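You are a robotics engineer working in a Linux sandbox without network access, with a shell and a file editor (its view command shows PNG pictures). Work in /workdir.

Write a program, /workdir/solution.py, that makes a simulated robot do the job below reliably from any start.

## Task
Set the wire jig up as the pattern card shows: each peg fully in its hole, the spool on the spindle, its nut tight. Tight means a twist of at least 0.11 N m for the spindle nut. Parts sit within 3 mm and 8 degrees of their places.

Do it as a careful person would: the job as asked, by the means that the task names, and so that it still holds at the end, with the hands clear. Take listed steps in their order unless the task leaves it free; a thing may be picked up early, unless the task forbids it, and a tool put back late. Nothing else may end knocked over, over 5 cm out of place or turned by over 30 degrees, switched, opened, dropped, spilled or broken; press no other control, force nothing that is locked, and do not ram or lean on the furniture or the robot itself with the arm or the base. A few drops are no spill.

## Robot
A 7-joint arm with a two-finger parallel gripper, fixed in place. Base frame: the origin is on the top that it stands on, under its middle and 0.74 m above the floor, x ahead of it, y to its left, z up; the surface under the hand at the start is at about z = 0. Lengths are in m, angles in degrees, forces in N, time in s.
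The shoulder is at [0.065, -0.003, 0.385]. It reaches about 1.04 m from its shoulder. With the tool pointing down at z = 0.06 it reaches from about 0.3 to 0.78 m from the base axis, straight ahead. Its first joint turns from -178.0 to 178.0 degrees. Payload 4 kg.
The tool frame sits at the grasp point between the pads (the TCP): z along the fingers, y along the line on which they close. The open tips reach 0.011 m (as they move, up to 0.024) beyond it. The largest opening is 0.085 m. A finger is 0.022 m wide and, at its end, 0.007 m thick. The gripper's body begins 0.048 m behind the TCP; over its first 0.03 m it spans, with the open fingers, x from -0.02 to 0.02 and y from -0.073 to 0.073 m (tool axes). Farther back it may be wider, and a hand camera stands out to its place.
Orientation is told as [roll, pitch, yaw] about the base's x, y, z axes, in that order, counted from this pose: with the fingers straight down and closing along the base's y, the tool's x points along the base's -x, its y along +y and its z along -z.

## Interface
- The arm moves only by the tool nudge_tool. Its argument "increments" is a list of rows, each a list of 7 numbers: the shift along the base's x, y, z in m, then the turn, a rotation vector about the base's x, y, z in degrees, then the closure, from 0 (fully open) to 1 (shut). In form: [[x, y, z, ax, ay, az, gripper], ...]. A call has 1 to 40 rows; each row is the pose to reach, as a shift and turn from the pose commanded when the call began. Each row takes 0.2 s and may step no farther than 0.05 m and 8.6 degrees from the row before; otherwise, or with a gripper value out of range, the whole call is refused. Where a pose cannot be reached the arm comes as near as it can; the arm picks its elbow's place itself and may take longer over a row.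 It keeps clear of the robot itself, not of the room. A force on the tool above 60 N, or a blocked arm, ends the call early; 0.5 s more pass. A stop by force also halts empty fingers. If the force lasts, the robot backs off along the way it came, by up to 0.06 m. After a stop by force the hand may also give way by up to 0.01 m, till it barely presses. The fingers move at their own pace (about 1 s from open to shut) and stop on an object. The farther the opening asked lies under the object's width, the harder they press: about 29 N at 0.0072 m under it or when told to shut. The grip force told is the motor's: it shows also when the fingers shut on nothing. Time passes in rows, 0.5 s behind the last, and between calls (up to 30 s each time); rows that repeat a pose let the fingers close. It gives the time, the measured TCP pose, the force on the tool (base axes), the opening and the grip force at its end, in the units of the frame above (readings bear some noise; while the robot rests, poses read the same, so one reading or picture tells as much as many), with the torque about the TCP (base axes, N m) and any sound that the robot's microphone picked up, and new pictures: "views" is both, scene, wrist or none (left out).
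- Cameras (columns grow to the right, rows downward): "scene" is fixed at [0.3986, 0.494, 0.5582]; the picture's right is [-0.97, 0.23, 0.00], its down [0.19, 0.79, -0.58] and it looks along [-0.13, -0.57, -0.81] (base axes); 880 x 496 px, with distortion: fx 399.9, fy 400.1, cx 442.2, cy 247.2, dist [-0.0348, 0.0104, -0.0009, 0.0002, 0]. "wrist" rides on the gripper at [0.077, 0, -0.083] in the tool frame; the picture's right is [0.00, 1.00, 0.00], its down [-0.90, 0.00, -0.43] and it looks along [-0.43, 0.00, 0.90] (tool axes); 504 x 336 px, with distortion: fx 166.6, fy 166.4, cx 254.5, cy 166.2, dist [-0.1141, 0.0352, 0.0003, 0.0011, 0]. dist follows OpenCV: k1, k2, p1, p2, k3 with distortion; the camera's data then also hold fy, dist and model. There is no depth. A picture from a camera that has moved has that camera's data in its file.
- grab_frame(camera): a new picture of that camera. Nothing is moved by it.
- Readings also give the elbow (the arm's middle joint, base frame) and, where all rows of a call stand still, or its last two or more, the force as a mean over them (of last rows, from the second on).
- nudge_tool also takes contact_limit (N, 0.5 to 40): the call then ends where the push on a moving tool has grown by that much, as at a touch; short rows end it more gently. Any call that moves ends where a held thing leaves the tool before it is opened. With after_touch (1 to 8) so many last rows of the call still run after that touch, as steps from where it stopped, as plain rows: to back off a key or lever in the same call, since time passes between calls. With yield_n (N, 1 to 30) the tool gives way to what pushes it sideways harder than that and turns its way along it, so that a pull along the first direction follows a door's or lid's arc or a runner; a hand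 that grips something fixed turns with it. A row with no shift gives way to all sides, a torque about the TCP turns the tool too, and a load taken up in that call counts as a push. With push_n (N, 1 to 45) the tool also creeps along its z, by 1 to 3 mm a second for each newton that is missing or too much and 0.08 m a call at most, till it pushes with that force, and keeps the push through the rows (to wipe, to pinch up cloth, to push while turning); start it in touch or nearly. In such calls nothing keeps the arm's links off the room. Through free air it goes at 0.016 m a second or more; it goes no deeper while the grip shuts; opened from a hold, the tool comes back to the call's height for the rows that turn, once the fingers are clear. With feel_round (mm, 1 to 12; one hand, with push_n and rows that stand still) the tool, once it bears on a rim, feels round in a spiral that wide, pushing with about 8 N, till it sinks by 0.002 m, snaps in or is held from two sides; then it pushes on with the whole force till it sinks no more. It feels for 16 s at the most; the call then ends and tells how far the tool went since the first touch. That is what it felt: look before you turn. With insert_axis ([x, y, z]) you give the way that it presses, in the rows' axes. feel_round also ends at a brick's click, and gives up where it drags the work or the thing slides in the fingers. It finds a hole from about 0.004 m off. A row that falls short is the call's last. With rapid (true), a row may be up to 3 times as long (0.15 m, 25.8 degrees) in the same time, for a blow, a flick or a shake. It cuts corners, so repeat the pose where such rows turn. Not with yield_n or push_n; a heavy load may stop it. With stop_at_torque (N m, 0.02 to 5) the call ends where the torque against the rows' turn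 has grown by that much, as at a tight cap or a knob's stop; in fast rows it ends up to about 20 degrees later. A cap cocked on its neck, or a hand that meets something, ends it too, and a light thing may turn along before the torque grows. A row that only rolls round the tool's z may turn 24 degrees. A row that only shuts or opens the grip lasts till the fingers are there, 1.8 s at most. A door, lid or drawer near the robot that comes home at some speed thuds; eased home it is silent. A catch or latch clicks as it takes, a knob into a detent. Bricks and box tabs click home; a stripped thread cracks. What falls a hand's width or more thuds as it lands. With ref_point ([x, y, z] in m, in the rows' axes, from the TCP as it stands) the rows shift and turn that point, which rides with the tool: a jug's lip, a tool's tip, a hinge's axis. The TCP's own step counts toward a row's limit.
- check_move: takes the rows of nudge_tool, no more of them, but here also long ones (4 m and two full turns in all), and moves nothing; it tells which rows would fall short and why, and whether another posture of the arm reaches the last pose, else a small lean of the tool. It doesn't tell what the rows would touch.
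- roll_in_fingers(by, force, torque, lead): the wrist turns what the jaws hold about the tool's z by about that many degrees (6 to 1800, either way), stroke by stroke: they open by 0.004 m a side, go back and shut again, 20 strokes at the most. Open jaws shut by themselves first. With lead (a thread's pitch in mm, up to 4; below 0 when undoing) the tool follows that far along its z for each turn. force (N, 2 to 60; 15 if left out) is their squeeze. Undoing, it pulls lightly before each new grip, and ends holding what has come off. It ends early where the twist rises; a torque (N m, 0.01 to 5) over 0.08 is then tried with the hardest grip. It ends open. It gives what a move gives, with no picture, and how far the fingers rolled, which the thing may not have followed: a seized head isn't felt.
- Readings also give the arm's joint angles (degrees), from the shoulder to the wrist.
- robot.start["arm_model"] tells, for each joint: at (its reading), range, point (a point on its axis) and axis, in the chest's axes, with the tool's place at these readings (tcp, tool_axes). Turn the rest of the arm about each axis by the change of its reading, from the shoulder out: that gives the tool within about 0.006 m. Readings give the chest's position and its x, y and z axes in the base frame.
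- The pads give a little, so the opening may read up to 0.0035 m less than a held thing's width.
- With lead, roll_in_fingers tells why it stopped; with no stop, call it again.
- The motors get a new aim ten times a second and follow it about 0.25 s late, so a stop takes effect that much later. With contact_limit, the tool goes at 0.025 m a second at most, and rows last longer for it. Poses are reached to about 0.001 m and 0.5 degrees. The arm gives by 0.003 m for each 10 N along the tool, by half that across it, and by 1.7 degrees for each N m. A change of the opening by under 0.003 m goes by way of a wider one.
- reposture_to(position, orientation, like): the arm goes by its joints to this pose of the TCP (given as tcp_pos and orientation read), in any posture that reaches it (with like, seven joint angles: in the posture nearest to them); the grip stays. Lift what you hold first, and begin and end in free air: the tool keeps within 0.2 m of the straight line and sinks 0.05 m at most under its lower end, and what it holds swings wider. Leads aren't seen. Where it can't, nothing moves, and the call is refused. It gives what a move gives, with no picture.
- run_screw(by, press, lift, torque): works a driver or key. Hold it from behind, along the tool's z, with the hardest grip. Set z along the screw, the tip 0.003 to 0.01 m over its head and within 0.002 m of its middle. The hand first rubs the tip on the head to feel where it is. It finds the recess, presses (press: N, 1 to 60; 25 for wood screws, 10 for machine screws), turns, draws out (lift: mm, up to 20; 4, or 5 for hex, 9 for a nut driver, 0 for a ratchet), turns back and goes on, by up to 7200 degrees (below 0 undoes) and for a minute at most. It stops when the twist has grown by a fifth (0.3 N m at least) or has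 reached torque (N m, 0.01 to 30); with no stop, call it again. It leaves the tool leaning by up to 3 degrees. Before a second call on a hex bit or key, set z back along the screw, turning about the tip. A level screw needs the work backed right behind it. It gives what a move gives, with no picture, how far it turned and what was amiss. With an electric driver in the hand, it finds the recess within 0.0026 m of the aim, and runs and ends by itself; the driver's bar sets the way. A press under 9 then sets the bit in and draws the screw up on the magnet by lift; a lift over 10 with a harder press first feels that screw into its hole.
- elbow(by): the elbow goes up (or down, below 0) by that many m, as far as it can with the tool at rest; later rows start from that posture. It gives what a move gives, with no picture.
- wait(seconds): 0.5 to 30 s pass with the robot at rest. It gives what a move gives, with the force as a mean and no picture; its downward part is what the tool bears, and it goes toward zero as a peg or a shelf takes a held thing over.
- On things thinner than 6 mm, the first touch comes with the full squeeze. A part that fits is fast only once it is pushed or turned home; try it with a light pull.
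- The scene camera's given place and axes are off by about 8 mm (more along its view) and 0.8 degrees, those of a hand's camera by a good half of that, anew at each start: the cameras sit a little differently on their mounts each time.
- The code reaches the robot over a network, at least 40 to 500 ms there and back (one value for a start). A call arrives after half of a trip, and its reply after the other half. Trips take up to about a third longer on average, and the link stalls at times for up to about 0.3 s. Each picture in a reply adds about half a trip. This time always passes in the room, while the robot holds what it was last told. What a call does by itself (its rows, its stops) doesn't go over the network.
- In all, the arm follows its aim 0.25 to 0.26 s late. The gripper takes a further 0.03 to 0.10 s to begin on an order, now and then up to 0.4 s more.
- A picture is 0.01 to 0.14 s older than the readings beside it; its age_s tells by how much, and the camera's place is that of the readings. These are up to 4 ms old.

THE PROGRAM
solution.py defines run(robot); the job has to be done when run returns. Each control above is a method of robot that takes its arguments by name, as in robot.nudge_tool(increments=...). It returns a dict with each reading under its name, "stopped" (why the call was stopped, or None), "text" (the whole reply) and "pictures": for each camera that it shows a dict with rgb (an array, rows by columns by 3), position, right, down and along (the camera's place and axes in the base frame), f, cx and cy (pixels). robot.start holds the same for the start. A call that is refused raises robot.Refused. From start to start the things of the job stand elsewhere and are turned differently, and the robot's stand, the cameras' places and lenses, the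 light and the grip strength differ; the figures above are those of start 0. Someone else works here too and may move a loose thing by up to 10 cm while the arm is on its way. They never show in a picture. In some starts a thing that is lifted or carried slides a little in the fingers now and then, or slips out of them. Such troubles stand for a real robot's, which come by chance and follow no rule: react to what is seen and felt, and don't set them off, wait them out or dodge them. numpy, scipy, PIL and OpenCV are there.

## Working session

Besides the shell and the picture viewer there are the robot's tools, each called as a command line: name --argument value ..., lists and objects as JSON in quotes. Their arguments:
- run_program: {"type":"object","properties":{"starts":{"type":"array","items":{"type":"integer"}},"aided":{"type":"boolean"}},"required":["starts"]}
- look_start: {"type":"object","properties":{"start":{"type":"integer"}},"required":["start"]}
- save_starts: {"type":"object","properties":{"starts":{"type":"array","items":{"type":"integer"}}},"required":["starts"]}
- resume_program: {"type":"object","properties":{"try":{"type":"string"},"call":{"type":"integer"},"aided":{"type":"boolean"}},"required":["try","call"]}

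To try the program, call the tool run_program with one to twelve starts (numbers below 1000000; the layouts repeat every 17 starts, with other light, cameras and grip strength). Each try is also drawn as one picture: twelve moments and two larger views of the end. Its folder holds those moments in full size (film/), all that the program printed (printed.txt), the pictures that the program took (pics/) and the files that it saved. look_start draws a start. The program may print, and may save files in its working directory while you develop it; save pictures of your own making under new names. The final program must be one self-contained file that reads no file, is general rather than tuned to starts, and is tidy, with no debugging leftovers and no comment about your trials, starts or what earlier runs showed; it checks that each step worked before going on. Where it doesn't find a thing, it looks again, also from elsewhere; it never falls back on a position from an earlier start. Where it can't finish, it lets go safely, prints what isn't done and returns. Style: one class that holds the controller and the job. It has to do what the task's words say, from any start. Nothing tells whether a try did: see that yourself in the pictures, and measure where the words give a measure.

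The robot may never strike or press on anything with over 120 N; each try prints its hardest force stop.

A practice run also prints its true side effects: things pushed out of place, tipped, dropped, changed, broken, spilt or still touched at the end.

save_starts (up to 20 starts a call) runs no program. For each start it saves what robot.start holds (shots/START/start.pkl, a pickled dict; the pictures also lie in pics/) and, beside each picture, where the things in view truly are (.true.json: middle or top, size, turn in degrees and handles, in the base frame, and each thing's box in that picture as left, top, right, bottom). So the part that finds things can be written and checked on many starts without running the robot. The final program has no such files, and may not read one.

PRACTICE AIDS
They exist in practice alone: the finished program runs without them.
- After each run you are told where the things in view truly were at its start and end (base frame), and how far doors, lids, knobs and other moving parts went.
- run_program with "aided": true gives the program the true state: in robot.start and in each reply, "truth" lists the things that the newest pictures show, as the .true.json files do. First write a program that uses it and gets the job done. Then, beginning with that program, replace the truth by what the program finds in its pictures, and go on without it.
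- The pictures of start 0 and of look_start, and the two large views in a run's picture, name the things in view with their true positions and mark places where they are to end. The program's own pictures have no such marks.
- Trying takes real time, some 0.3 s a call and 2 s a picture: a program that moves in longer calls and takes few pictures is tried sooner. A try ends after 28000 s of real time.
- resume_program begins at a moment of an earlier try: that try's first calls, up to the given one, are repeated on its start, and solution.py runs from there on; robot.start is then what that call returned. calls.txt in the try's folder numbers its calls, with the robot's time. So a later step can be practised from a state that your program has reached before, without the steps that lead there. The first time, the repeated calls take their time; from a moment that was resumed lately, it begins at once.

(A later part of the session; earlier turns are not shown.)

```bash
cd /workdir && cat src/p5_motion.py
```

```text
# ---------------------------------------------------------------- the robot and its job

class Setback(Exception):
    """A step did not work; the job goes on from a fresh look."""


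class JigSetter:
    def __init__(self, robot):
        self.robot, self.reading = robot, robot.start
        self.aim = self.measured()              # the pose last commanded
        self.doubt = 1.0                        # variance of that, in units of the arm's own scatter
        self.opening = WIDE
        self.mount = np.zeros(9)
        self.board = self.card = self.jig = self.held = None
        self.unchecked = None                   # the slot that is to be felt next
        self.disturbed = False                  # whether something has fallen or was in the way
        self.loose, self.slots, self.rests = [], [], []
        self.stuck = set()                      # kinds of part on which no grip was found
        self.left_out = set()                   # kinds of part that were given up
        self.setbacks = self.searches = 0       # since a part was last fitted
        self.random = np.random.default_rng(0)
        self.clutter = 0.045                    # the height up to which something unseen may stand
        model = robot.start["arm_model"]
        chest = frame(robot.start["chest position"], np.transpose(robot.start["chest axes"]))
        joints = to_world(chest, model["point"])
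        self.arm = Record(at=np.array(model["at"]), limits=np.transpose(model["range"]), joints=joints,
                          axes=unit(np.array(model["axis"]) @ chest.R.T), tool=self.measured())
        self.shoulder = np.array([*joints[0, :2], joints[1, 2]])
        self.upper_arm, self.forearm = (np.linalg.norm(joints[k + 2] - joints[k]) for k in (1, 3))
        self.hand_length = np.linalg.norm(self.arm.tool.p - joints[5])

    # ------------------------------------------------------------ the arm

    def measured(self):
        orientation = Rotation.from_euler("xyz", self.reading["orientation"], degrees=True)
        return frame(self.reading["tcp_pos"], orientation.as_matrix() @ TOOL_DOWN)

    def posture(self, pose):
        """The elbow-up joint angles that reach a pose with some room to spare, or None."""
        wrist = pose.p - self.hand_length * pose.R[:, 2] - self.shoulder
        span, a, b = np.linalg.norm(wrist), self.upper_arm, self.forearm
        bend = np.degrees(np.arccos(np.clip((span ** 2 - a * a - b * b) / (2 * a * b), -1, 1)))
        if not 14 < bend < 141:
            return None
        lean = angle(wrist, UP) - np.degrees(np.arcsin(b * np.sin(np.radians(bend)) / span))
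        heading = np.degrees(np.arctan2(wrist[1], wrist[0]))
        M = (turn(heading * UP) @ turn([0, lean + bend, 0])).T @ pose.R * [-1, -1, 1]
        fold = angle(M[:, 2], UP)
        first, last = -np.degrees([np.arctan2(M[1, 2], M[0, 2]), np.arctan2(M[2, 1], -M[2, 0])])
        if abs(first) > 110:
            first, fold, last = first % 360 - 180, -fold, last % 360 - 180
        if abs(fold) > 110 or abs(last) > 160 or abs(self.polar(pose)[5]) > 155:
            return None
        angles = np.array([heading, lean, 0.0, bend, first, fold, last])
        return angles.tolist() if self.arm_clear(angles) else None

    def skeleton(self, angles):
        """The joints' places and axes, and the tool's pose, at the given joint angles."""
        moved, joints, axes = frame(np.zeros(3), np.eye(3)), [], []
        for joint, axis, change in zip(self.arm.joints, self.arm.axes, angles - self.arm.at):
            joints.append(to_world(moved, joint))
            axes.append(moved.R @ axis)
            moved.R = moved.R @ turn(axis * change)
            moved.p = joints[-1] - moved.R @ joint
        return np.array(joints), np.array(axes), frame(to_world(moved, self.arm.tool.p), moved.R @ self.arm.tool.R)

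    def arm_clear(self, angles):
        """Whether joint angles are within range and keep the links off the card and the walls."""
        if np.any(angles < self.arm.limits[0] + 3) or np.any(angles > self.arm.limits[1] - 3):
            return False
        joints = self.skeleton(angles)[0]
        line = np.vstack([np.linspace(joints[k], joints[k + 2], 12) for k in (1, 3)])
        solids = stand_solids()[2:] + (self.background() if self.board else [])
        return clearance(line[2:], solids, far=0.1) > LINK_RADIUS

    def track(self, poses, angles=None):
        """The joint angles after following poses with the least motion; None if that won't do."""
        angles = np.array(angles or self.reading["joint angles"], float)
        for pose in poses:
            for _ in range(3):
                joints, axes, tool = self.skeleton(angles)
                jacobian = np.hstack([np.cross(axes, tool.p - joints), axes]).T
                error = np.r_[pose.p - tool.p, np.radians(turn_between(tool.R, pose.R))]
                angles += np.degrees(jacobian.T @ np.linalg.solve(jacobian @ jacobian.T + 1e-4 * np.eye(6), error))
            if np.linalg.norm(error) > 0.003 or not self.arm_clear(angles):
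                return None
        return angles.tolist()

    def polar(self, pose):
        """Radius, heading, height, two tilts and spin; the spin is 0 with the camera outward."""
        x, y, _ = pose.p - self.shoulder
        heading = np.degrees(np.arctan2(y, x))
        R = turn(-heading * UP) @ pose.R
        tilt = unit(np.cross(-UP, R[:, 2])) * angle(-UP, R[:, 2])
        camera_side = turn(-tilt) @ R[:, 0]
        return np.array([np.hypot(x, y), heading, pose.p[2], *tilt[:2],
                         np.degrees(np.arctan2(camera_side[1], camera_side[0]))])

    def from_polar(self, values):
        radius, heading, height, tilt_x, tilt_y, spin = values
        outward = turn(heading * UP)
        return frame(self.shoulder * [1, 1, 0] + outward[:, 0] * radius + height * UP,
                     outward @ turn([tilt_x, tilt_y, 0]) @ turn(spin * UP) * [1, -1, -1])

    def background(self):
        """The walls and the card or, until that is found, all the room where it may stand."""
        card = card_solid(self.card) if self.card else box(self.board, (-0.35, 0.13, 0), (0.35, WALLS[1], 0.27))
        return wall_solids(self.board) + [card]

    def fixtures(self):
        if not self.board:
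            return []
        return board_solids(self.board) + self.background() + (jig_solids(self.jig) if self.jig else [])

    def seated(self, slot):
        return Record(kind=slot.kind, p=to_world(self.jig, slot.place), axis=-self.jig.R[:, 2], margin=0.002, score=1.0)

    def fitted(self, but=None):
        return [self.seated(slot) for slot in self.slots if slot is not but and (slot.filled or slot is self.unchecked)]

    def obstacles(self, but=None):
        parts = [part for part in self.loose if part is not but and part.score >= LIKELY] + self.fitted(but)
        return stand_solids() + self.fixtures() + [s for part in parts for s in part_solids(part, part.margin)]

    def surroundings(self):
        """The obstacles, and a layer over the bench that the hand stays out of while it travels."""
        return self.obstacles() + [box(frame(np.zeros(3), np.eye(3)), (-2, -2, -1), (2, 2, self.clutter))]

    def room(self, pose, solids):
        """The clearance of the hand as it is now, and of the part that it carries, at a pose."""
        points = hand_points(round(self.reading["gripper_width"], 3)) + ((part_points(self.held),) if self.held else ())
        return clearance(to_world(pose, np.vstack(points)), solids)

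    def rows(self, poses):
        closure = float(np.clip(1 - self.opening / WIDE, 0, 1))
        return [[*map(float, pose.p - self.aim.p), *map(float, turn_between(self.aim.R, pose.R)), closure]
                for pose in poses]

    def send(self, poses, **options):
        """Runs poses as the rows of one call and keeps track of the pose commanded."""
        self.reading = self.robot.nudge_tool(increments=self.rows(poses), **options)
        stopped, now = self.reading["stopped"], self.measured()
        if stopped and "row's line" in stopped:
            way = unit(poses[-1].p - self.aim.p)
            self.aim, self.doubt = frame(self.aim.p + way * (way @ (now.p - self.aim.p)), self.aim.R), self.doubt + 0.3
        elif stopped:
            self.aim, self.doubt = now, 0.3
        elif "push_n" in options:
            self.aim, self.doubt = now, 50.0
        else:
            self.aim = poses[-1]
        if self.held and not self.gripping(self.held):
            kind, self.held, self.disturbed = self.held.kind, None, True
            raise Setback(f"the {kind} left the fingers")
        return stopped

    def gripping(self, grip):
        return -0.006 < self.reading["gripper_width"] - grip.width < 0.003

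    def settle(self):
        """In free air the measured pose tells where the commanded one lies."""
        now, self.doubt = self.measured(), self.doubt + 0.01
        gain = self.doubt / (self.doubt + 1)
        self.aim = frame(self.aim.p + gain * (now.p - self.aim.p),
                         turn(gain * turn_between(self.aim.R, now.R)) @ self.aim.R)
        self.doubt *= 1 - gain

    def line(self, p, step=0.012, **options):
        """Moves straight to a place; returns why it stopped early, or None."""
        step = max(step, np.linalg.norm(p - self.aim.p) / 39)
        return self.send(between(self.aim, frame(p, self.aim.R), step), **options)

    def set_fingers(self, opening):
        self.opening = float(np.clip(opening, 0, WIDE))
        self.send([self.aim])

    def route(self, start, goal, height):
        """The poses of three legs: up to a height (if not above it), round the base, and down to the goal."""
        ends = self.polar(start), self.polar(goal)
        corners = [v + max(height - v[2], 0) * np.array([-0.3 * (v[0] > 0.68), 0, 1, 0, 0, 0]) for v in ends]
        dense = [self.from_polar(values) for values in np.linspace(*corners, 9)]
        count = int(np.ceil(8 * max(rows_needed(a, b) for a, b in zip(dense, dense[1:]))))
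        return (between(start, dense[0]) if height > ends[0][2] else [],
                [self.from_polar(values) for values in np.linspace(*corners, count + 1)[1:]],
                between(dense[-1], goal) if height > ends[1][2] else [])

    def route_clear(self, poses, solids):
        """Whether the hand keeps its distance on a route; it may come closer where the ends do."""
        ends = [(self.room(end, solids), end.p) for end in (self.aim, poses[-1])]
        halfway = [frame((a.p + b.p) / 2, b.R) for a, b in zip([self.aim] + poses, poses)]
        return all(self.room(pose, solids) + 0.002 > min([0.02] + [room + 0.15 * np.linalg.norm(pose.p - p) for room, p in ends])
                   for pose in poses + halfway)

    def trackable(self, poses, angles=None):
        """Whether the arm can follow poses and end with its wrist well within its range."""
        angles = self.track(poses, angles)
        return bool(angles) and abs(angles[4]) < 130 and abs(angles[6]) < 166

    def glide_to(self, goal):
        """Goes to a pose by the lowest clear route that needs no change of posture; tells whether it got there."""
        solids = self.surroundings()
        for height in ROUTE_HEIGHTS:
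            poses = sum(self.route(self.aim, goal, height), [])
            if self.trackable(poses) and self.route_clear(poses, solids):
                return self.follow(poses)
        return False

    def swing_to(self, goal):
        """Goes to a pose with a change of posture in free air; tells whether it got there."""
        solids, posture = self.surroundings(), self.posture(goal)
        for height in ROUTE_HEIGHTS[3:] if posture else ():
            rise, sweep, fall = self.route(self.aim, goal, height)
            first, last = self.track(rise), self.track(fall[::-1] + sweep[-1:], posture)
            if first and last and all(map(self.arm_clear, np.linspace(first, last, 12))):
                swing = [self.skeleton(angles)[2] for angles in np.linspace(first, last, 24)]
                if min(pose.p[2] for pose in swing) > 0.15 and self.route_clear(rise + swing + sweep[-1:] + fall, solids):
                    return self.follow(rise) and self.reposture(sweep[-1], last) and self.follow(fall)
        return False

    def follow(self, poses):
        """Runs a route in as few calls as the rows' limits allow; tells whether it got there."""
        while poses:
            count = 1
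            while count < min(40, len(poses)) and np.linalg.norm(turn_between(self.aim.R, poses[count].R)) < 100:
                count += 1
            if self.send(poses[:count]):
                return False
            poses = poses[count:]
        self.settle()
        return True

    def reposture(self, pose, angles, splits=2):
        """Takes a pose by way of the joints, near the given angles; a swing too wide for one call is split."""
        orientation = Rotation.from_matrix(pose.R @ TOOL_DOWN).as_euler("xyz", degrees=True).tolist()
        try:
            self.reading = self.robot.reposture_to(position=pose.p.tolist(), orientation=orientation, like=angles)
        except self.robot.Refused:
            way = np.linspace(self.reading["joint angles"], angles, 13)
            poses, solids = [self.skeleton(step)[2] for step in way], self.surroundings()
            clear = all(map(self.arm_clear, way[1:])) and min(self.room(step, solids) for step in poses) > 0.025
            return (splits > 0 and clear and self.reposture(poses[6], way[6].tolist(), splits - 1)
                    and self.reposture(pose, angles, splits - 1))
        self.aim, self.doubt = (self.measured(), 1.0) if self.reading["stopped"] else (pose, 0.0)
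        return not self.reading["stopped"]

    def unwind(self, spin=0.0):
        """Rises above the card's height and takes the arm's plain posture in front of the board."""
        self.line(self.aim.p + UP * np.clip(HIGH - self.aim.p[2], 0, 0.12), step=0.04)
        middle = to_world(self.board, [0, -0.08, 0]) if self.board else self.aim.p
        for place in (self.aim.p, middle):
            radius, heading = self.polar(frame(place, self.aim.R))[:2]
            home = self.from_polar([np.clip(radius, 0.38, 0.55), heading, HIGH, 0, 0, spin])
            if self.track(between(self.aim, frame(home.p, self.aim.R))):
                self.line(home.p, step=0.04)
        return self.reposture(home, self.posture(home))

    def reach(self, poses):
        """Goes to the first of a few poses that it can get to in the simplest way; returns that pose or None."""
        if abs(self.reading["joint angles"][2]) > 20:
            self.reading = self.robot.elbow(by=0.3)
        goals = []
        for goal in islice(poses, 8):
            goals.append(goal)
            if self.glide_to(goal):
                return goal
        for goal in goals[:4]:
            if self.swing_to(goal):
                return goal
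        for goal in goals[:2]:
            if self.unwind(self.polar(goal)[5]) and (self.glide_to(goal) or self.swing_to(goal)):
                return goal
        return None

    # ------------------------------------------------------------ looking

    def snap(self):
        picture = self.robot.grab_frame(camera="wrist")["pictures"]["wrist"]
        return make_view(picture, self.mount, self.reading["gripper_width"])

    def viewpoints(self, target, distances, spots, slants, unlike=(), axis=-UP):
        """Poses that show a target at one of the picture's spots, the handiest first.

        The line of sight keeps within `slants` of the axis and differs from those in `unlike`.
        """
        now, heading = self.polar(self.aim), self.polar(frame(target, self.aim.R))[1]
        settings = [now[3:]] + [(tilt * np.cos(a), tilt * np.sin(a), spin) for tilt in (0, 15, 30, 45)
                                for a in np.radians(range(0, 360 if tilt else 1, 45)) for spin in range(-135, 136, 27)]
        options = []
        for setting in settings:
            R = self.from_polar([0, heading, 0, *setting]).R
            effort = np.linalg.norm(setting - now[3:]) / 60 + np.hypot(*setting[:2]) / 100
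            for ahead, aside in spots:
                ray = R @ unit(np.array([-np.tan(np.radians(ahead)), np.tan(np.radians(aside)), 1]))
                novelty = min([angle(ray, other) for other in unlike], default=60)
                if slants[0] <= angle(ray, axis) <= slants[1] and novelty > 22:
                    options += [(effort - min(novelty, 55) / 20 + 3 * distance / distances[0],
                                 target - ray * distance - R @ CAMERA, R) for distance in distances]
        solids, screens = self.surroundings(), [solid for solid in self.fixtures() if gap_to(solid, target) > 0.002]
        for _, p, R in sorted(options, key=lambda option: option[0]):
            pose = frame(p, R)
            if (self.posture(pose) and not hidden(to_world(pose, CAMERA), target, screens)
                    and self.room(pose, solids) > 0.018):
                yield pose

    def looks(self, target, count, distances, spots, slants, axis=-UP):
        """Yields pictures of a target from up to `count` different sides."""
        rays = []
        while len(rays) < count and self.reach(self.viewpoints(target, distances, spots, slants, rays, axis)):
            view = self.snap()
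            rays.append(unit(target - view.p))
            yield view
```

```bash
cd /workdir && sed -n 1,300p src/p6_job.py
```

```text
    def find_fixtures(self):
        """Finds the board, the jig and the card, calibrates the hand camera and reads the pattern."""
        overview = [make_view(self.robot.start["pictures"]["scene"])]
        self.board = find_board(overview)
        self.unwind(90 * np.sign(self.polar(self.aim)[5]))
        for heading in (0, 45, -45):
            if not self.board and self.reach([self.from_polar([0.4, heading, HIGH, 0, 0, 0])]):
                overview.append(self.snap())
                self.board = find_board(overview[1:])
        if not self.board:
            raise Setback("the parts board was not found")
        overview = list(self.looks(self.board.p, 2, (0.42,), [(7, 0), (0, 0)], (0, 30)))
        self.board = find_board(overview, self.board) or self.board
        self.search_jig(overview)
        pattern, card_view = self.read_pattern()
        self.calibrate()
        self.board = find_board([remount(view, self.mount) for view in overview], self.board) or self.board
        self.card = find_card(remount(card_view, self.mount), self.board) or self.card
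        self.slots = make_slots(pattern)

    def read_pattern(self):
        """Reads the card from one side after another until two pictures agree."""
        patterns = []
        for slant in (30, 40, 50, 55):
            guess = self.card or card_frame(self.board, -0.06, 0.22, 0)
            for view in self.looks(guess.p, 3, (0.28, 0.32, 0.36), [(13, 0)], (0, slant), -guess.R[:, 2]):
                card = find_card(view, self.board)
                self.card, pattern = card or self.card, card and read_card(view, card)
                if pattern and pattern in patterns:
                    return pattern, view
                patterns.append(pattern)
        raise Setback("the pattern card could not be read")

    def screens(self):
        """The things that may hide holes of the jig from the camera."""
        parts = self.fitted() + ([self.carried()] if self.held else [])
        return stand_solids()[:1] + [solid for part in parts for solid in part_solids(part)]

    def search_jig(self, views=()):
        """Finds the jig anywhere near the board, from high up."""
        for view in chain(views, self.looks(self.board.p, 4, (0.38, 0.42), [(7, 0), (0, 0)], (0, 35))):
            found = find_jig(view, raised(self.board, UP * (BOARD_TOP + JIG_HEIGHT)), 0.3, range(0, 360, 5))
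            if found:
                self.jig = found[0]
                return
        raise Setback("the jig was not found")

    def jig_sightings(self, count, slants, aside=0.0):
        """Yields sightings of the jig's holes in close pictures, and keeps its frame up to date."""
        for view in self.looks(to_world(self.jig, [aside, 0, 0.001]), count, (0.16, 0.18, 0.2), [(8, 0)], slants):
            found = find_jig(view, self.jig, 0.02, [0], self.screens())
            if found:
                self.jig = found[0]
                yield found[1]

    def locate_jig(self, glimpse=None):
        """Measures the jig anew. A picture taken in passing will do if it shows it about where it was."""
        found = glimpse and find_jig(glimpse, self.jig, 0.02, [0], self.screens())
        if found and np.linalg.norm(to_world(found[0], SPINDLE) - to_world(self.jig, SPINDLE)) < 0.004:
            self.jig = found[0]
            return
        for _ in range(2):
            if next(self.jig_sightings(2, (0, 30)), None):
                return
            self.search_jig()
        raise Setback("the jig could not be measured")

    def calibrate(self):
        """Fits the hand camera's mount and lens to the jig's holes, seen from several sides."""
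        for _ in range(3):
            sightings = list(self.jig_sightings(1, (0, 12))) + list(self.jig_sightings(4, (25, 42)))
            if len(sightings) >= 3:
                jig, mount, _ = fit_dots(sightings, self.jig, self.mount)
                sightings = [(view, *measure_dots(view, jig, JIG_PITCH, 0.0045)) for view, _, _ in sightings]
                if min(len(places) for _, places, _ in sightings) >= 14:
                    jig, mount, errors = fit_dots(sightings, jig, mount)
                    if max(errors) < 0.6:
                        self.jig, self.mount = jig, mount
                        return
            self.search_jig()
        raise Setback("the hand camera could not be calibrated")

    def supports(self):
        fitted = [solid for part in self.fitted() for solid in part_solids(part)]
        return board_solids(self.board) + jig_solids(self.jig) + fitted

    def backdrops(self, paint=WHITE):
        """The things whose colours could be taken for those of a part."""
        fitted = [solid for part in self.fitted() for solid in part_solids(part)]
        return self.background() + jig_solids(self.jig)[:2 * (paint == WHITE)] + stand_solids()[:2] + fitted

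    def measure(self, guesses, views, spread=0.003):
        """The parts that pictures bear out at the places guessed; on the jig they show less plainly."""
        parts, measured = [], []
        for guess in guesses:
            showing = [view for view in views if sample(view.free, project(view, guess.p)) > 0.99]
            parts.append(fit_part(guess, showing if len(showing) > 1 else views, self.supports(),
                                  self.backdrops(PAINT[guess.kind]), self.jig, spread))
        for part in sorted(parts, key=lambda part: -part.score):
            least = 0.5 if not self.on_jig(part) else 0.45 if PAINT[part.kind] == WHITE else LIKELY
            if part.score > least and not any(clash(part, other) for other in measured + self.fitted()):
                measured.append(part)
        return measured

    def missing(self):
        return [slot.kind for slot in self.slots if not slot.filled]

    def survey(self, wide=False):
        """Looks the bench over for loose parts: round the board or, from higher up, all of it."""
        self.set_fingers(WIDE)
        low, high = ((-0.62, -0.33), (0.66, 0.36)) if wide else ((-0.47, -0.30), (0.47, 0.24))
        rows, distances = ((-0.24, -0.07, 0.10), (0.29, 0.33, 0.37)) if wide else ((-0.14, 0.09), (0.24, 0.28, 0.33))
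        columns = np.linspace(-0.45, 0.45, 6) if wide else np.linspace(-0.30, 0.30, 5)
        views = []
        for y in rows:
            for x in columns * -np.sign(to_local(self.board, self.aim.p)[0] + 1e-9):
                views += self.looks(to_world(self.board, [x, y, 0.04]), 1, distances, [(11, 0), (0, 0)], (0, 35))
        found = spot_parts(views, self.board, low, high, self.backdrops(), self.supports()) if views else []
        self.loose = [part for kind in SHAPES
                      for part in [part for part in found if part.kind == kind][:self.missing().count(kind) + 2]]
        self.clutter = 0.030

    def note(self, parts):
        """Takes newly measured parts in place of the earlier sightings of them."""
        self.loose = parts + [old for old in self.loose if not any(
            PAINT[old.kind] == PAINT[part.kind] and np.linalg.norm(old.p - part.p) < 0.02 for part in parts)]

    def on_jig(self, part, margin=0.0):
        """Whether a part's middle lies over the jig, or within a margin of it."""
        x, y, _ = to_local(self.jig, part.p)
        return -margin < x + 0.083 < 0.233 + margin and abs(y) < 0.083 + margin

    def survey_jig(self):
        """Looks for parts that have landed on the jig: coloured ones show on it, white ones cover holes."""
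        sightings = list(self.jig_sightings(3, (10, 35))) + list(self.jig_sightings(2, (10, 35), aside=0.07))
        if len(sightings) < 2:
            return
        views = [view for view, _, _ in sightings]
        spotted = spot_parts(views, raised(self.jig, -0.012 * UP), (-0.11, -0.11), (0.18, 0.11),
                             self.backdrops(BRASS), self.supports(), [kind for kind in SHAPES if PAINT[kind] != WHITE])
        places = [(PAINT[part.kind], part.p) for part in spotted]
        places += [(WHITE, p) for p in covered_places(sightings, self.jig, self.screens())]
        guesses = [Record(kind=kind, p=p) for paint, p in places for kind in set(self.missing()) if PAINT[kind] == paint]
        self.loose = [part for part in self.loose if not self.on_jig(part)]
        self.note(self.measure(guesses, views, spread=0.007))

    def inspect(self, rough):
        """Measures a part and its neighbours from close by; returns the part, or None if it is not there."""
        self.set_fingers(WIDE)
        spots = [(22, 0), (18, 30), (18, -30), (-8, 28), (-8, -28), (0, 0)]
        views = list(self.looks(rough.p, 3, (0.125, 0.145, 0.17, 0.2), spots, (15, 48)))
        self.loose = [part for part in self.loose if part is not rough]
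        if len(views) < 2:
            return None
        patch = frame(rough.p * [1, 1, 0], np.eye(3))
        guesses = spot_parts(views, patch, (-0.08, -0.08), (0.08, 0.08), self.backdrops(), self.supports())
        guesses = [guess for guess in guesses if np.linalg.norm(guess.p - rough.p) < 0.055]
        guesses += [rough] * bool(self.on_jig(rough, 0.03))
        guesses += [Record(kind=kind, p=guess.p) for guess in guesses for kind in set(self.missing()) - {guess.kind}
                    if PAINT[kind] == PAINT[guess.kind] and guess.score < 0.6 and overlap(guess, rough)]
        measured = self.measure(guesses, views)
        self.note(measured)
        same = [part for part in measured if part.kind == rough.kind]
        return min(same, key=lambda part: np.linalg.norm(part.p - rough.p), default=None)

    # ------------------------------------------------------------ planning

    def open_spots(self, kind):
        """The empty slots for a kind of part, placed in the base frame."""
        slots = [slot for slot in self.slots if slot.kind == kind and not slot.filled]
        for slot in slots:
            slot.p, slot.R = to_world(self.jig, slot.place), self.jig.R
        return slots

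    def rest_spots(self, part):
        """A free and handy place on the table, with the ways in which a part can rest there for a new grip."""
        places = to_world(self.board, mesh(np.arange(-0.3, 0.31, 0.02), (-0.15, -0.18, -0.21), [0.015]))
        free = np.min([gap_to(solid, places) for solid in self.obstacles(but=part)]
                      + [np.linalg.norm(places - used, axis=1) for used in self.rests[-2:]], axis=0)
        span = np.linalg.norm((places - self.shoulder)[:, :2], axis=1)
        place = places[np.argmax(np.minimum(free, 0.06) - 0.15 * np.abs(span - 0.5)
                                 - 0.02 * np.linalg.norm(places - part.p, axis=1))] * [1, 1, 0]
        pieces = SHAPES[part.kind]
        floors = {0: pieces[-1][2], 90: pieces[0][0], 180: -pieces[0][1]}
        return [make_spot(None, part.kind, floors[tilt], p=place + UP * floors[tilt], R=np.eye(3), tilt=tilt)
                for tilt in ((90, 180) if part.kind in PEGS else (0, 90, 180))]

    def placings(self, held, spot, solids, least, start=None):
        """Yields hand poses that bring a held part home to a spot with `least` clearance, the handiest first.

        A part is best laid across the arm's reach: the hand can then lean towards either of its ends.
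        """
        def effort(pose):
            outward = abs(pose.R @ held.axis @ unit((spot.p - self.shoulder) * [1, 1, 0])) * (spot.tilt == 90)
            return abs(self.polar(pose)[5] - spin) + 300 * outward + 30 * self.setbacks * self.random.random()

        lean, short = lean_for(held, spot), max(overreach(held, held.p, spot), 0)
        if abs(lean) > spot.lean + 3 or short > spot.spare + 0.003:
            return
        up, spin, tight = spot.R[:, 2], self.polar(start or self.aim)[5], []
        turns = [spot.R @ turn(yaw * UP) @ TOOL_DOWN @ turn([0, lean, 0]) for yaw in range(0, 360, 15)]
        for pose in sorted((frame(spot.p - R @ held.p, R) for R in turns), key=effort):
            room = min(fits(raised(pose, up * (short + lift)), held.width + 2 * SIDE_GAP, solids) + gain
                       for lift, gain in ((0.004, 0), (0.02, 0), (0, 0.004)))
            if (room > least and self.posture(pose) and self.posture(raised(pose, up * self.hover(spot)))
                    and (not spot.rest or np.ptp(self.free_arc(pose, spot, held, solids)) >= 55)):
                if room > 0.0045:
                    yield pose
                else:
                    tight.append(pose)
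        yield from tight

    def free_arc(self, pose, pivot, grip, solids):
        """From and to which angle the hand can swing about a pivot, with the fingers just open."""
        def free(degrees):
            there = swung(pose, pivot, degrees)
            return self.posture(there) and fits(there, grip.width + 2 * SIDE_GAP, solids) > 0.001

        return [sign * 5 * len(list(takewhile(free, sign * np.arange(5, 50, 5)))) for sign in (-1, 1)]

    def hover(self, spot):
        """How far above its place a carried part is clear of the pegs and the spindle."""
        return spot.entry + 0.032 if spot.name else 0.065

    def plan_pick(self, part, spot):
        """The best grip on a part with which it can be taken to a spot, or None."""
        solids, spin = self.obstacles(but=part), self.polar(self.aim)[5]
        nearby = [solid for solid in solids if gap_to(solid, part.p) < 0.06]
        options = []
        for R, skew in hand_turns(part, awkward=spot.tilt == 90):
            grip = grip_for(part, R, skew)
            lean, tilt = abs(lean_for(grip, spot)), angle(R[:, 2], -UP)
            if lean < spot.lean and grip.opening < WIDE:
                cost = ((3 * lean / spot.lean) ** 2 + (tilt / 22) ** 2 + 8 * abs(R[2, 1]) + abs(skew) / 4 + 6 * grip.by_ends
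                        + abs(self.polar(frame(part.p, R))[5] - spin) / 120 + self.setbacks * self.random.random())
                options.append((cost, R, grip))
        plans, placeable = [], {}
        for cost, R, grip in sorted(options, key=lambda option: option[0]):
            place = self.posture(frame(part.p - R[:, 2] * 0.02, R)) and best_place(grip, part, R, spot, nearby)
            if not place:
                continue
            grip.p, way = place[1], unit(UP - R[:, 1] * R[2, 1])
            grip.pose = frame(part.p - R @ grip.p, R)
            grip.above = raised(grip.pose, way * max(0.075 - part.p[2], 0.045) / way[2])
            room = [fits(raised(grip.pose, way * lift), grip.opening, solids) for lift in (0, 0.008, 0.02, 0.04)]
            if min(room) < 0.0008 or not self.posture(grip.pose) or not self.posture(grip.above):
                continue
            key = tuple(np.round(np.r_[grip.p * 500, grip.axis * 20, lean_for(grip, spot)]))
            if key not in placeable:
                placeable[key] = next(self.placings(grip, spot, solids, 0.003), None)
            if placeable[key]:
                plans.append((cost - place[0] - 300 * min(*room[1:], 0.008), grip))
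                if len(plans) == 20:
                    break
        grips = [grip for _, grip in sorted(plans, key=lambda plan: plan[0])]
        return next(chain((grip for grip in grips if self.carries_low(grip, spot, solids)), grips), None)

    def carries_low(self, grip, spot, solids):
        """Whether a part can go from its pick to a spot close over the bench, with no change of posture."""
        goals = (raised(pose, spot.R[:, 2] * self.hover(spot))
                 for pose in islice(self.placings(grip, spot, solids, 0.003, grip.above), 8))
        return any(self.trackable(sum(self.route(grip.above, goal, 0.1), []), self.posture(grip.above)) for goal in goals)

    def pushes(self, part, solids):
        """The ways and lengths by which a part is free to be pushed, those that end in the open first."""
        points, found = part_points(part), []
        ring = tube(width_of(part.kind) / 2 + 0.035, 0, 0, 0.006) + [*part.p[:2], points[:, 2].min() + 0.004]
        for way in (turn(heading * UP) @ self.board.R[:, 0] for heading in range(0, 360, 15)):
            for length in np.arange(0.01, 0.16, 0.01):
                if clearance(points + way * length + UP * 0.005, solids) < -0.002:
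                    break
                cramped = np.mean(gap_to_any(solids, ring + way * length) < 0)
                span = np.linalg.norm((part.p + way * length - self.shoulder)[:2])
                found.append((cramped + 2 * abs(length - 0.03) + 3 * max(abs(span - 0.5) - 0.2, 0)
                              + 0.02 * self.setbacks * self.random.random(), way, length))
        return [push[1:] for push in sorted(found, key=lambda push: push[0])]

    def plan_shove(self, part):
        """The poses from and to which the shut fingers can push a part into the open, and its shift; or None."""
        solids, points, tips = self.obstacles(but=part), part_points(part), hand_points(0.0)[0]
        nearby = [solid for solid in solids if gap_to(solid, part.p) < 0.06]
        floor, top = points[:, 2].min(), points[:, 2].max()
        across = np.cross(unit((part.p - self.shoulder) * [1, 1, 0]), UP)
        for way, length in self.pushes(part, solids)[:60]:
            side = np.cross(UP, way)
            for level, tilt, yaw in product((floor + 0.003, top - 0.005), (0, -20, 20, -40, 40), range(0, 360, 90)):
                R = turn(tilt * across) @ np.c_[way, side, UP] @ turn(yaw * UP) @ TOOL_DOWN
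                fingers = tips @ R.T
                low = fingers[fingers[:, 2] < fingers[:, 2].min() + top - level]
                p = (way * (np.min(points @ way) - np.max(low @ way) - 0.004) + UP * (level - low[:, 2].min())
                     + side * (part.p @ side - np.mean(low @ side)))
                for start in (frame(p + side * aside, R) for aside in (0, 0.004, -0.004, 0.008, -0.008)):
                    if clearance(fingers + start.p, nearby) > 0.001:
                        end = raised(start, way * (length + 0.004))
                        path = between(raised(start, UP * 0.07), start, 0.015) + between(start, end, 0.012)
                        if all(fits(pose, 0.0, solids) > 0.001 and self.posture(pose) for pose in path):
                            return start, end, way * length
        return None

    # ------------------------------------------------------------ handling
```

```bash
cd /workdir && sed -n 301,600p src/p6_job.py
```

```text
    def carried(self):
        """The held part in the base frame."""
        hand = self.measured()
        return Record(kind=self.held.kind, p=to_world(hand, self.held.p), axis=hand.R @ self.held.axis)

    def touch(self, goal, slow, force=3.0):
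        """Goes straight on until it bears on something, the last stretch slowly; tells how far short it is."""
        way, length = unit(goal - self.aim.p), np.linalg.norm(goal - self.aim.p)
        left = np.r_[np.linspace(length, slow, 10)[1:] if length > slow else [], np.linspace(min(slow, length), 0, int(slow / 0.002) + 2)[1:]]
        self.send([frame(goal - way * rest, self.aim.R) for rest in left], contact_limit=force)
        return (goal - self.measured().p) @ way

    def pick(self, part, grip):
        """Grips a part as planned and lifts it."""
        self.set_fingers(grip.opening)
        if not self.reach([grip.above]):
            raise Setback(f"no way to the {part.kind}")
        if seen_at(part, [self.snap()], self.backdrops(PAINT[part.kind])) < 0.3:
            raise Setback(f"the {part.kind} is no longer where it was")
        if self.touch(grip.pose.p, 0.008) > 0.003:
            raise Setback(f"the fingers met something beside the {part.kind}")
        self.set_fingers(0)
        if not self.gripping(grip):
            raise Setback(f"the fingers missed the {part.kind}")
        grip.p[::2] = to_local(self.measured(), part.p)[::2]
        self.held, self.loose = grip, [other for other in self.loose if other is not part]
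        self.line(grip.above.p)

    def shove(self, part):
        """Pushes a part that can't be gripped where it is to a more open place."""
        plan = self.plan_shove(part)
        self.set_fingers(0)
        if plan and self.reach([raised(plan[0], UP * 0.06)]):
            start, end, shift = plan
            if self.touch(start.p, 0.012) < 0.003:
                left = self.touch(end.p, 0.002, force=5.0)
                part.p, part.margin = part.p + shift - unit(shift) * left, ROUGH
                self.line(self.aim.p - unit(shift) * 0.003)
            self.line(self.aim.p + UP * 0.06)

    def let_go(self, up, distance):
        """Opens the fingers a little and draws them back."""
        width, self.held = self.held.width, None
        self.set_fingers(width + 2 * SIDE_GAP)
        self.line(self.aim.p + up * distance)
        self.settle()

    def bring(self, spot):
        """Carries the held part over a spot; returns the hand's pose for setting it down, or None."""
        lift = spot.R[:, 2] * self.hover(spot)
        above = self.reach(raised(pose, lift) for pose in self.placings(self.held, spot, self.obstacles(), 0.0015))
        return above and raised(above, -lift)

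    def set_down(self):
        """Puts the held part on a free place of the table."""
        for spot in self.rest_spots(self.carried()):
            pose = self.bring(spot)
            if pose:
                self.touch(pose.p - UP * 0.006, 0.014, force=2.0)
                break
        else:
            self.touch(self.aim.p - UP * min(self.aim.p[2], 0.3), 0.02)
        part = self.carried()
        self.loose.append(Record(**vars(part), margin=ROUGH, score=1.0))
        self.rests.append(part.p)
        self.let_go(UP, 0.06)

    def line_up(self, slot):
        """Holds the part over a slot, checking by sight where both are; tells whether it got there."""
        for _ in range(3):
            self.open_spots(slot.kind)
            planned = slot.p
            if not self.bring(slot):
                return False
            hand, view = self.aim, self.snap()
            slide = slide_of(self.carried(), view, [hand.R @ self.held.down, -UP]) @ hand.R
            self.held.p = self.held.p + slide * [1, 0, 1]
            self.locate_jig(view)
            self.open_spots(slot.kind)
            if np.linalg.norm(slot.p - planned) < 0.004:
                return bool(self.bring(slot)) if self.aim is not hand or slide.any() else True
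        return False

    def insert(self, slot):
        """Feels the held part into a slot and keeps hold of it; tells whether it is in."""
        for spiral in (3, 5, 7):
            if not self.line_up(slot):
                return False
            down, home = -slot.R[:, 2], slot.p - self.aim.R @ self.held.p
            self.line(home - down * (slot.entry + 0.012), contact_limit=3.0)
            self.settle()
            if self.touch(home + down * 0.004, slot.entry + 0.012) > slot.entry + 0.015:
                self.line(self.aim.p - down * 0.02)
                self.disturbed = True
                return False
            for feeling in (False, True):
                if feeling:
                    self.send([self.aim] * 3, push_n=8, feel_round=spiral, insert_axis=down.tolist())
                if (home - self.measured().p) @ down < slot.rest + min((slot.entry - slot.rest) / 2, 0.006):
                    return True
            self.line(home - down * self.hover(slot))
            self.settle()
        return False

    def screw_down(self, slot, height):
        """Runs the nut down by about a height in strokes about the spindle; tells whether it came tight.

        A stop by torque counts once a slow stroke with a fresh grip has met it too.
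        """
        grip, start, up = slot.grip, self.aim, self.jig.R[:, 2]
        pivot, opening = frame(to_world(start, grip.p), self.jig.R), grip.width + 2 * SIDE_GAP
        first, last = self.free_arc(raised(start, -up * height), pivot, grip, self.obstacles(but=slot))
        sunk, stops = 0.0, 0
        while stops < 2 and sunk < height + 0.0025 and last - first >= 15:
            self.set_fingers(opening)
            now, depth = turn_between(self.aim.R, start.R) @ up, min(sunk, height)
            back = np.linspace(now, first, int(abs(now - first) / 7) + 2)[1:]
            self.send([swung(start, pivot, degrees, depth) for degrees in back])
            self.set_fingers(0)
            if not self.gripping(grip):
                break
            steps = np.linspace(0, 15, 11)[1:] if stops else np.arange(5, last - first + 1, 5)
            stroke = [swung(start, pivot, first + step, min(depth + step / 360 * NUT_LEAD, height)) for step in steps]
            stops = stops + 1 if self.send(stroke, stop_at_torque=NUT_TORQUE) else 0
            sunk += (turn_between(self.aim.R, start.R) @ up - first) / 360 * NUT_LEAD
        self.set_fingers(opening)
        self.line(self.aim.p + up * 0.04)
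        return stops == 2

    def is_tight(self, slot):
        """Whether the nut is down and tight; while it is felt on the spindle, it is screwed on further."""
        for _ in range(4):
            height = self.press_home(slot)
            if slot.tight and SEATED[0] < height < SEATED[1]:
                return True
            self.locate_jig()
            if SEATED[0] < height < slot.entry and slot.grip:
                self.open_spots(slot.kind)
                self.set_fingers(slot.grip.opening)
                height, up = max(height, 0), self.jig.R[:, 2]
                poses = self.placings(slot.grip, slot, self.obstacles(but=slot), 0.0015)
                above = self.reach(raised(pose, up * 0.04) for pose in poses)
                if above and self.touch(above.p + up * (height - 0.04), 0.012) < 0.003:
                    slot.tight = self.screw_down(slot, height)
        return False

    def press_home(self, slot, force=3.0):
        """Presses on a part in its slot from above; tells how much too high it stands (inf if unknown)."""
        opening, up = {"spool": 0.040, "nut": 0.012}.get(slot.kind, 0.0), self.jig.R[:, 2]
        radius, top, _ = SHAPES[slot.kind][0]
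        self.set_fingers(opening)
        spin, poses = self.polar(self.aim)[5], []
        for lean, yaw in product((0, 10, -10, 20, -20), range(0, 360, 10)):
            R = self.jig.R @ turn(yaw * UP) @ TOOL_DOWN @ turn([0, lean, 0])
            height = 0.03 - top + min(radius, PAD_HALF) * np.tan(np.radians(abs(lean)))
            pose = frame(to_world(self.jig, slot.place) + up * height - R[:, 2] * fingertip(opening), R)
            poses.append((40 * abs(lean) + abs(self.polar(pose)[5] - spin), pose))
        solids = self.obstacles(but=slot)
        above = self.reach(pose for _, pose in sorted(poses, key=lambda entry: entry[0])
                           if self.posture(pose) and self.room(raised(pose, -up * 0.035), solids) > 0)
        if not above:
            return np.inf
        height = self.touch(above.p - up * 0.04, 0.025, force) - 0.010
        self.line(above.p)
        self.settle()
        return height

    def is_seated(self, slot):
        """Whether a part is felt to be fully home; in doubt the jig is measured anew for a firmer press."""
        if not SEATED[0] < self.press_home(slot) < SEATED[1]:
            self.locate_jig()
            return SEATED[0] < self.press_home(slot, force=7.0) < SEATED[1]
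        return True

    def fit(self, part):
        """Takes a measured part to its slot or, where no grip allows that, sets it down in a better way."""
        slots, part.score = self.open_spots(part.kind), LIKELY
        for slot in slots:
            x, y, z = to_local(slot, part.p)
            if np.hypot(x, y) < 0.004 and z < slot.rest + 0.004 and angle(part.axis, -UP) < 25:
                self.loose, self.unchecked = [other for other in self.loose if other is not part], slot
                return
        for spot in slots + self.rest_spots(part):
            grip = self.plan_pick(part, spot)
            if grip:
                break
        else:
            if part.kind in self.stuck:
                self.shove(part)
            self.stuck.add(part.kind)
            raise Setback(f"no grip was found on the {part.kind}")
        spot.grip, spot.tight = grip, False
        self.pick(part, grip)
        if not spot.name:
            self.set_down()
            self.setbacks += 1
            return
        if not self.insert(spot):
            raise Setback(f"{spot.name}: it did not go in")
        self.unchecked = spot
        if spot.kind == "nut":
            self.held = None
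            spot.tight = self.screw_down(spot, spot.rest)
        else:
            self.let_go(spot.R[:, 2], 0.04)

    def check(self):
        """Makes sure of the part that was last let go in its slot; if it isn't there, looks for it nearby."""
        slot = self.unchecked
        slot.filled = self.is_tight(slot) if slot.kind == "nut" else self.is_seated(slot)
        self.unchecked = None
        if slot.filled:
            self.setbacks = self.searches = 0
            self.stuck.clear()
        else:
            self.disturbed = True
            raise Setback(f"{slot.name}: it does not sit as it should")

    def recover(self):
        """Gets the hand empty and clear of the parts."""
        with suppress(Setback):
            if self.held:
                self.line(self.aim.p + UP * np.clip(0.1 - self.aim.p[2], 0, 0.06))
                self.set_down()
        self.set_fingers(min(self.reading["gripper_width"] + 0.01, WIDE))
        self.line(self.aim.p + UP * np.clip(0.13 - self.aim.p[2], 0, 0.12))

    # ------------------------------------------------------------ the job

    def review(self):
        """Looks the finished jig over, and feels for every part that doesn't show plainly."""
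        self.set_fingers(WIDE)
        self.locate_jig()
        views = list(self.looks(to_world(self.jig, [0.03, 0, 0.02]), 3, (0.17, 0.2, 0.23), [(12, 0)], (10, 35)))
        for slot in self.slots:
            if slot.filled and (not views or seen_at(self.seated(slot), views, []) < 0.3):
                slot.filled = self.is_seated(slot)

    def next_kinds(self):
        """The kinds of part whose turn it is: the pegs, then the spool, then the nut."""
        kinds = [kind for kind in self.missing() if kind not in self.left_out]
        return set(kinds) & set(PEGS) or set(kinds[:1])

    def step(self):
        """Does the next piece of the job; tells whether there is more to do."""
        if not self.slots:
            self.find_fixtures()
            self.survey()
        if self.unchecked:
            self.check()
        kinds = self.next_kinds()
        if not kinds:
            self.review()
            return bool(self.next_kinds())
        candidates = [part for part in self.loose if part.kind in kinds] or [
            part for part in self.loose if part.margin == ROUGH and PAINT[part.kind] in map(PAINT.get, kinds)]
        if candidates and not self.disturbed:
            part = self.inspect(max(candidates, key=lambda part: part.score + (part.score > LIKELY and self.on_jig(part))))
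            if part and part.kind in kinds:
                self.fit(part)
        else:
            self.locate_jig()
            self.survey(wide=self.searches % 2 == 1 and not self.disturbed)
            self.survey_jig()
            self.searches, self.disturbed = self.searches + (not self.disturbed), False
        return True

    def run(self):
        for _ in range(150):
            try:
                if not self.step():
                    break
            except (Setback, self.robot.Refused, ValueError, cv2.error) as setback:
                print(f"Setback: {setback}.")
                self.setbacks += 1
                self.disturbed |= self.setbacks % 4 == 0
                self.recover()
            if self.setbacks >= PATIENCE or self.searches >= SEARCHES:
                kinds = self.next_kinds()
                if not kinds:
                    break
                self.left_out |= kinds | ({"nut"} if "spool" in kinds else set())
                self.setbacks, self.searches, self.unchecked = 0, 0, None
        self.recover()
        undone = [slot.name for slot in self.slots if not slot.filled] if self.slots else ["everything"]
        print("Not done: " + "; ".join(undone) if undone else "The jig is set up as the card shows.")


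def run(robot):
    JigSetter(robot).run()
```

```bash
cd /workdir && sed -i 's/if sample(view.free, project(view, guess.p)) > 0.99\]/if sample(view.free, project(view, guess.p[None]))[0] > 0.99]/' src/p6_job.py && sed -n 96p src/p6_job.py && cat dev/t_jig.py && cat dev/trace.py && cat dev/brief.sh && ./mk.sh
```

```text
            showing = [view for view in views if sample(view.free, project(view, guess.p[None]))[0] > 0.99]
import os; os.environ['OMP_NUM_THREADS']=os.environ['OPENBLAS_NUM_THREADS']='1'
exec(open('/workdir/dev/lib.py').read())
cv2.setNumThreads(1)
SETS=pickle.load(open('dev/jigsets.pkl','rb')); par=int(sys.argv[1]); fp=fit_part; allp=[]
def fit_part(*a,**k):
    r=fp(*a,**k); allp.append(r); return r
for n,S in [e for e in enumerate(SETS) if eval(sys.argv[2],dict(n=e[0],S=e[1]))][par::2]:
    J,vs=scene_of(S); sg=[(v,*measure_dots(v,J.jig,JIG_PITCH,.0045,J.screens())) for v in vs]; t0=time.time()
    J.set_fingers=J.locate_jig=lambda *a:0; J.jig_sightings=lambda c,s,aside=0:[] if aside else sg; J.looks=lambda *a:vs; allp.clear()
    if S['tag']=='survey_jig': J.survey_jig()
    else:
        for t in S['T']: J.inspect(Record(kind=t['kind'],p=t['c']+.002,score=.7,axis=-UP,margin=ROUGH))
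    out=[]; left=list(S['T'])
    for p in J.loose:
        t=min([t for t in left if t['kind']==p.kind],key=lambda t:np.linalg.norm(t['c']-centre_of(p)),default=None)
        e=np.linalg.norm(t['c']-centre_of(p)) if t else 1
        if e<.015: left=[u for u in left if u is not t]; out.append('%s%.2f%s'%(p.kind[0],p.score,'' if e<.0025 and abs(angle(p.axis,-UP)-t['tilt'])<12 else '(BAD e%.0f %.0f/%d)'%(e*1e3,angle(p.axis,-UP),t['tilt'])))
        elif J.on_jig(p,.02): out.append('FALSE:%s%.2f%s'%(p.kind[0],p.score,np.round(to_local(J.jig,p.p)*1e3)))
    for t in left: out.append('MISS:%s%s%d best %.2f'%(t['kind'][0],np.round(t['l']*1e3),t['tilt'],max([p.score for p in allp if p.kind==t['kind'] and np.linalg.norm(centre_of(p)-t['c'])<.008],default=-1)))
    rej=[p.score for p in allp if p.score<=.5 and not any(overlap(p,o) for o in J.fitted()) and all(np.linalg.norm(t['c']-p.p)>.02 for t in S['T'])]
    print(n,S['tag'][:3],*out,'| rej %.2f'%max(rej,default=0),'%.0fs'%(time.time()-t0),flush=True)


import pickle, time, traceback
LOG=open('log.txt','w')
np.set_printoptions(precision=4,suppress=True,linewidth=200)
def P(*a): print(*[str(x).replace('np.float64','') for x in a],file=LOG,flush=True)
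def mm(v): return np.round(np.array(v)*1000,1)
NAMES={'copper spool':'spool','spindle nut':'nut'}
def run(robot):
    J=JigSetter(robot); t0=time.time(); snaps=[]; stack=[]; last={'truth':[]}
    def centre(p): sh=SHAPES[p.kind]; return p.p+p.axis*(sh[0][1]+sh[-1][2])/2
    def versus(p):
        T=[t for t in last['truth'] or [] if NAMES.get(t['name'],t['name'])==p.kind]
        if not T: return '-'
        t=min(T,key=lambda t:np.linalg.norm(centre(p)-t['centre']))
        return 'err %s tilt %.0f/%s'%(mm(centre(p)-t['centre']),angle(p.axis,-UP),t['tilt'])
    def brief(x):
        if isinstance(x,Record):
            if hasattr(x,'name'): return str(x.name or 'tilt%d'%x.tilt)
            if hasattr(x,'kind'): return '%s%s %.2f'%(x.kind,mm(x.p),getattr(x,'score',0))
            if hasattr(x,'R'): return 'pose%s%s'%(mm(x.p),np.round(J.polar(x)[3:]))
        if isinstance(x,float): return '%.4f'%x
        return str(x)[:60] if isinstance(x,(str,bool,int,np.bool_,type(None))) else '.'
    def wrap(name):
        f=getattr(J,name)
        def g(*a,**k):
            stack.append(name); t=time.time()
            P(' '*len(stack)+'>',name,*[brief(x) for x in a],'@%.0f/%.0f'%(J.reading['clock'],t-t0))
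            try: r=f(*a,**k)
            except Setback as e: P(' '*len(stack)+'!',name,e); stack.pop(); raise
            extra=''
            if name=='inspect' and r: extra=versus(r)
            if name=='pick': extra='held %s pitch %.0f w %.4f'%(mm(J.held.p),pitch_of(J.held.axis),J.reading['gripper_width'])
            if name=='survey_jig': extra=' '.join('%s%.2f%s%.0f'%(p.kind[0],p.score,np.round(to_local(J.jig,p.p)*1e3),angle(p.axis,-UP)) for p in J.loose if J.on_jig(p,.02))+' TRUE '+' '.join('%s%s%d'%(NAMES.get(t['name'],t['name'])[0],np.round(to_local(J.jig,t['centre'])*1e3),t['tilt']) for t in last['truth'] or [] if NAMES.get(t['name'],t['name']) in SHAPES and J.on_jig(Record(p=t['centre']),.02) and not any(np.linalg.norm(f.p-t['centre'])<.008 for f in J.fitted()))
            if name=='survey': extra=' '.join('%s%.2f'%(p.kind[0],p.score) for p in J.loose)
            if name in('calibrate','locate_jig','search_jig'):
                T=[t for t in last['truth'] or [] if t['name']=='wire jig']
                extra='%s %s'%(mm(J.jig.p),T and mm(to_world(J.jig,[.0335,0,0])-T[0]['centre']))+(str(np.round(J.mount*[1e3,1e3,1e3,1,1,1,100,1,1],1)) if name=='calibrate' else '')
            if name=='touch': extra='F %s'%J.reading['ft_force']
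            if name=='find_fixtures': extra=[s.name[0]+s.name[-2:] for s in J.slots]
            if r is not None or extra: P(' '*len(stack)+'<',name,brief(r),extra,'%.0fs'%(time.time()-t))
            stack.pop(); return r
        setattr(J,name,g)
    for n in 'find_fixtures read_pattern search_jig locate_jig calibrate survey inspect plan_pick pick touch set_down insert screw_down press_home recover unwind bring review survey_jig is_tight is_seated line_up shove swing_to'.split():
        if hasattr(J,n): wrap(n)
    def tool(name):
        f=getattr(robot,name)
        def g(**k):
            try: r=f(**k)
            except robot.Refused as e: P(' '*len(stack),'  * REFUSED',name,str(e)[:200]); raise
            if name=='grab_frame':
                last['truth']=r.get('truth'); pic=dict(r['pictures'][k['camera']])
                pic['rgb']=cv2.imencode('.png',np.asarray(pic['rgb'],np.uint8))[1]
                snaps.append(dict(stack=list(stack),cam=k['camera'],pic=pic,truth=r.get('truth'),width=J.reading['gripper_width'],hand=J.measured(),held=J.held and Record(**vars(J.held)),jig=J.jig,mount=J.mount,filled=[s.filled for s in J.slots],clock=J.reading['clock']))
                if J.held: P(' '*len(stack),'  snap',len(snaps)-1,'in hand',versus(J.carried()))
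                elif stack[-1:]==['pick']: P(' '*len(stack),'  snap',len(snaps)-1)
            elif name!='nudge_tool' or 'push_n' in k or (r['stopped'] and "row's line" not in r['stopped']):
                P(' '*len(stack),'  *',name,{a:b for a,b in k.items() if a in('feel_round','by')},mm(r['tcp_pos']),'F',r['ft_force'],'q',np.round(r['joint angles']),r['stopped'],*[(a,b) for a,b in r.items() if a not in robot.start and a not in('truth',"joints allow a turn about the tool's z of")])
            return r
        setattr(robot,name,g)
    for n in('nudge_tool','grab_frame','reposture_to','elbow','roll_in_fingers'): tool(n)
    global seen_at
    sa=seen_at
    def seen_at(*a):
        r=sa(*a); P(' '*len(stack),'  seen_at %.2f'%r,a[0].kind); return r
    global slide_of,label_side
    so,ls=slide_of,label_side
    def slide_of(*a):
        r=so(*a)
        if r.any(): P(' '*len(stack),'  SLIDE',mm(r))
        return r
    def label_side(*a):
        r=ls(*a); P(' '*len(stack),'  label %.2f'%(r*a[1][2])); return r
    if 'inject' in globals(): inject(J,robot,P)
    try: J.run()
    except Exception: print(traceback.format_exc()[-500:]); P(traceback.format_exc())
    P('END',J.reading['clock'],round(time.time()-t0))
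    pickle.dump(dict(snaps=snaps,board=J.board,card=J.card,jig=J.jig,mount=J.mount,slots=J.slots),open('log.pkl','wb'))
#!/bin/bash
# condensed log
grep -v -E '^ *> (touch|bring|locate_jig|plan_pick|press_home|unwind)|elbow \{|snap [0-9]+$|< (bring|locate_jig|plan_pick|unwind|press_home True|insert True)|> inspect' $1/log.txt | sed -e 's/q \[[^]]*\]//' -e 's/  */ /g' -e 's/; the commanded pose is now the measured one//' -e "s/('mean force'[^)]*)//" -e 's/stopped in row 3: it sank and bears again, or is held from two sides/SANK/' -e 's/the tool went since the first touch/went/'| cut -c1-${2:-150}
1811 solution.py
```

```bash
cd /workdir && C="n<63"; (timeout 560 python dev/t_jig.py 0 "$C" > /tmp/j0.txt 2>&1 & timeout 560 python dev/t_jig.py 1 "$C" > /tmp/j1.txt 2>&1; wait); sort -n /tmp/j0.txt /tmp/j1.txt | cut -c1-170
```

```text
0 sur l0.49(BAD e3 18/19) MISS:b[ 52. 108.  -6.]0 best -1.00 | rej 0.37 55s
1 ins l0.53(BAD e9 160/19) | rej 0.00 4s
2 ins l0.59 | rej 0.00 4s
3 sur l0.58 MISS:b[ 52. 108.  -6.]0 best -1.00 | rej 0.46 62s
4 ins l0.59 | rej 0.00 4s
5 sur b0.60 MISS:b[ 52. 108.  -6.]0 best -1.00 | rej 0.24 52s
6 ins b0.64 | rej 0.00 4s
7 ins b0.85 | rej 0.00 4s
8 ins b0.86 | rej 0.00 11s
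9 ins b0.78 | rej 0.00 12s
10 sur b0.41 | rej 0.00 14s
11 sur b0.49(BAD e4 0/0) | rej 0.26 15s
12 ins b0.51 | rej 0.00 6s
13 sur s0.60 | rej 0.40 19s
14 ins s0.70 | rej 0.00 3s
15 sur | rej 0.00 2s
16 ins b0.94 | rej 0.00 14s
17 sur | rej 0.48 33s
18 sur l0.76 | rej 0.37 46s
19 ins l0.84 | rej 0.00 5s
20 sur b0.64 | rej 0.00 30s
21 ins b0.81 | rej 0.00 6s
22 sur n0.77 | rej 0.00 4s
23 sur n0.75 | rej 0.00 4s
24 ins n0.50(BAD e4 160/90) | rej 0.00 3s
25 ins n0.51(BAD e4 160/90) | rej 0.00 3s
26 sur l0.59 | rej 0.42 31s
27 ins l0.57 | rej 0.00 4s
28 ins l0.61 | rej 0.00 5s
29 sur l0.51 | rej 0.33 30s
30 ins l0.58 | rej 0.00 4s
31 sur b0.50 | rej 0.41 39s
32 ins b0.58 | rej 0.00 5s
33 sur b0.72 | rej 0.45 25s
34 ins b0.92 | rej 0.00 5s
35 sur | rej 0.45 18s
36 sur b0.60 | rej 0.35 40s
37 ins b0.90 | rej 0.00 7s
38 sur | rej 0.23 14s
39 sur s1.04 | rej 0.00 26s
40 ins s1.04 | rej 0.00 5s
41 sur l0.70 | rej 0.30 11s
42 ins l0.96 | rej 0.00 15s
43 sur | rej 0.12 7s
44 sur b0.61 | rej 0.31 24s
45 sur l0.83 b0.66 | rej 0.34 52s
46 ins l0.71 | rej 0.00 5s
47 sur b0.86 b0.82 | rej 0.00 32s
48 ins b0.75 | rej 0.00 9s
49 sur b0.51 | rej 0.21 21s
50 ins b0.66 | rej 0.00 10s
51 sur b0.58 | rej 0.00 23s
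52 sur b0.59 | rej 0.00 21s
54 ins s0.96 | rej 0.00 4s
56 ins l0.66 | rej 0.00 6s
58 ins l0.74 | rej 0.00 12s
60 ins m0.99 | rej 0.00 5s
62 ins s1.05 | rej 0.00 4s
```

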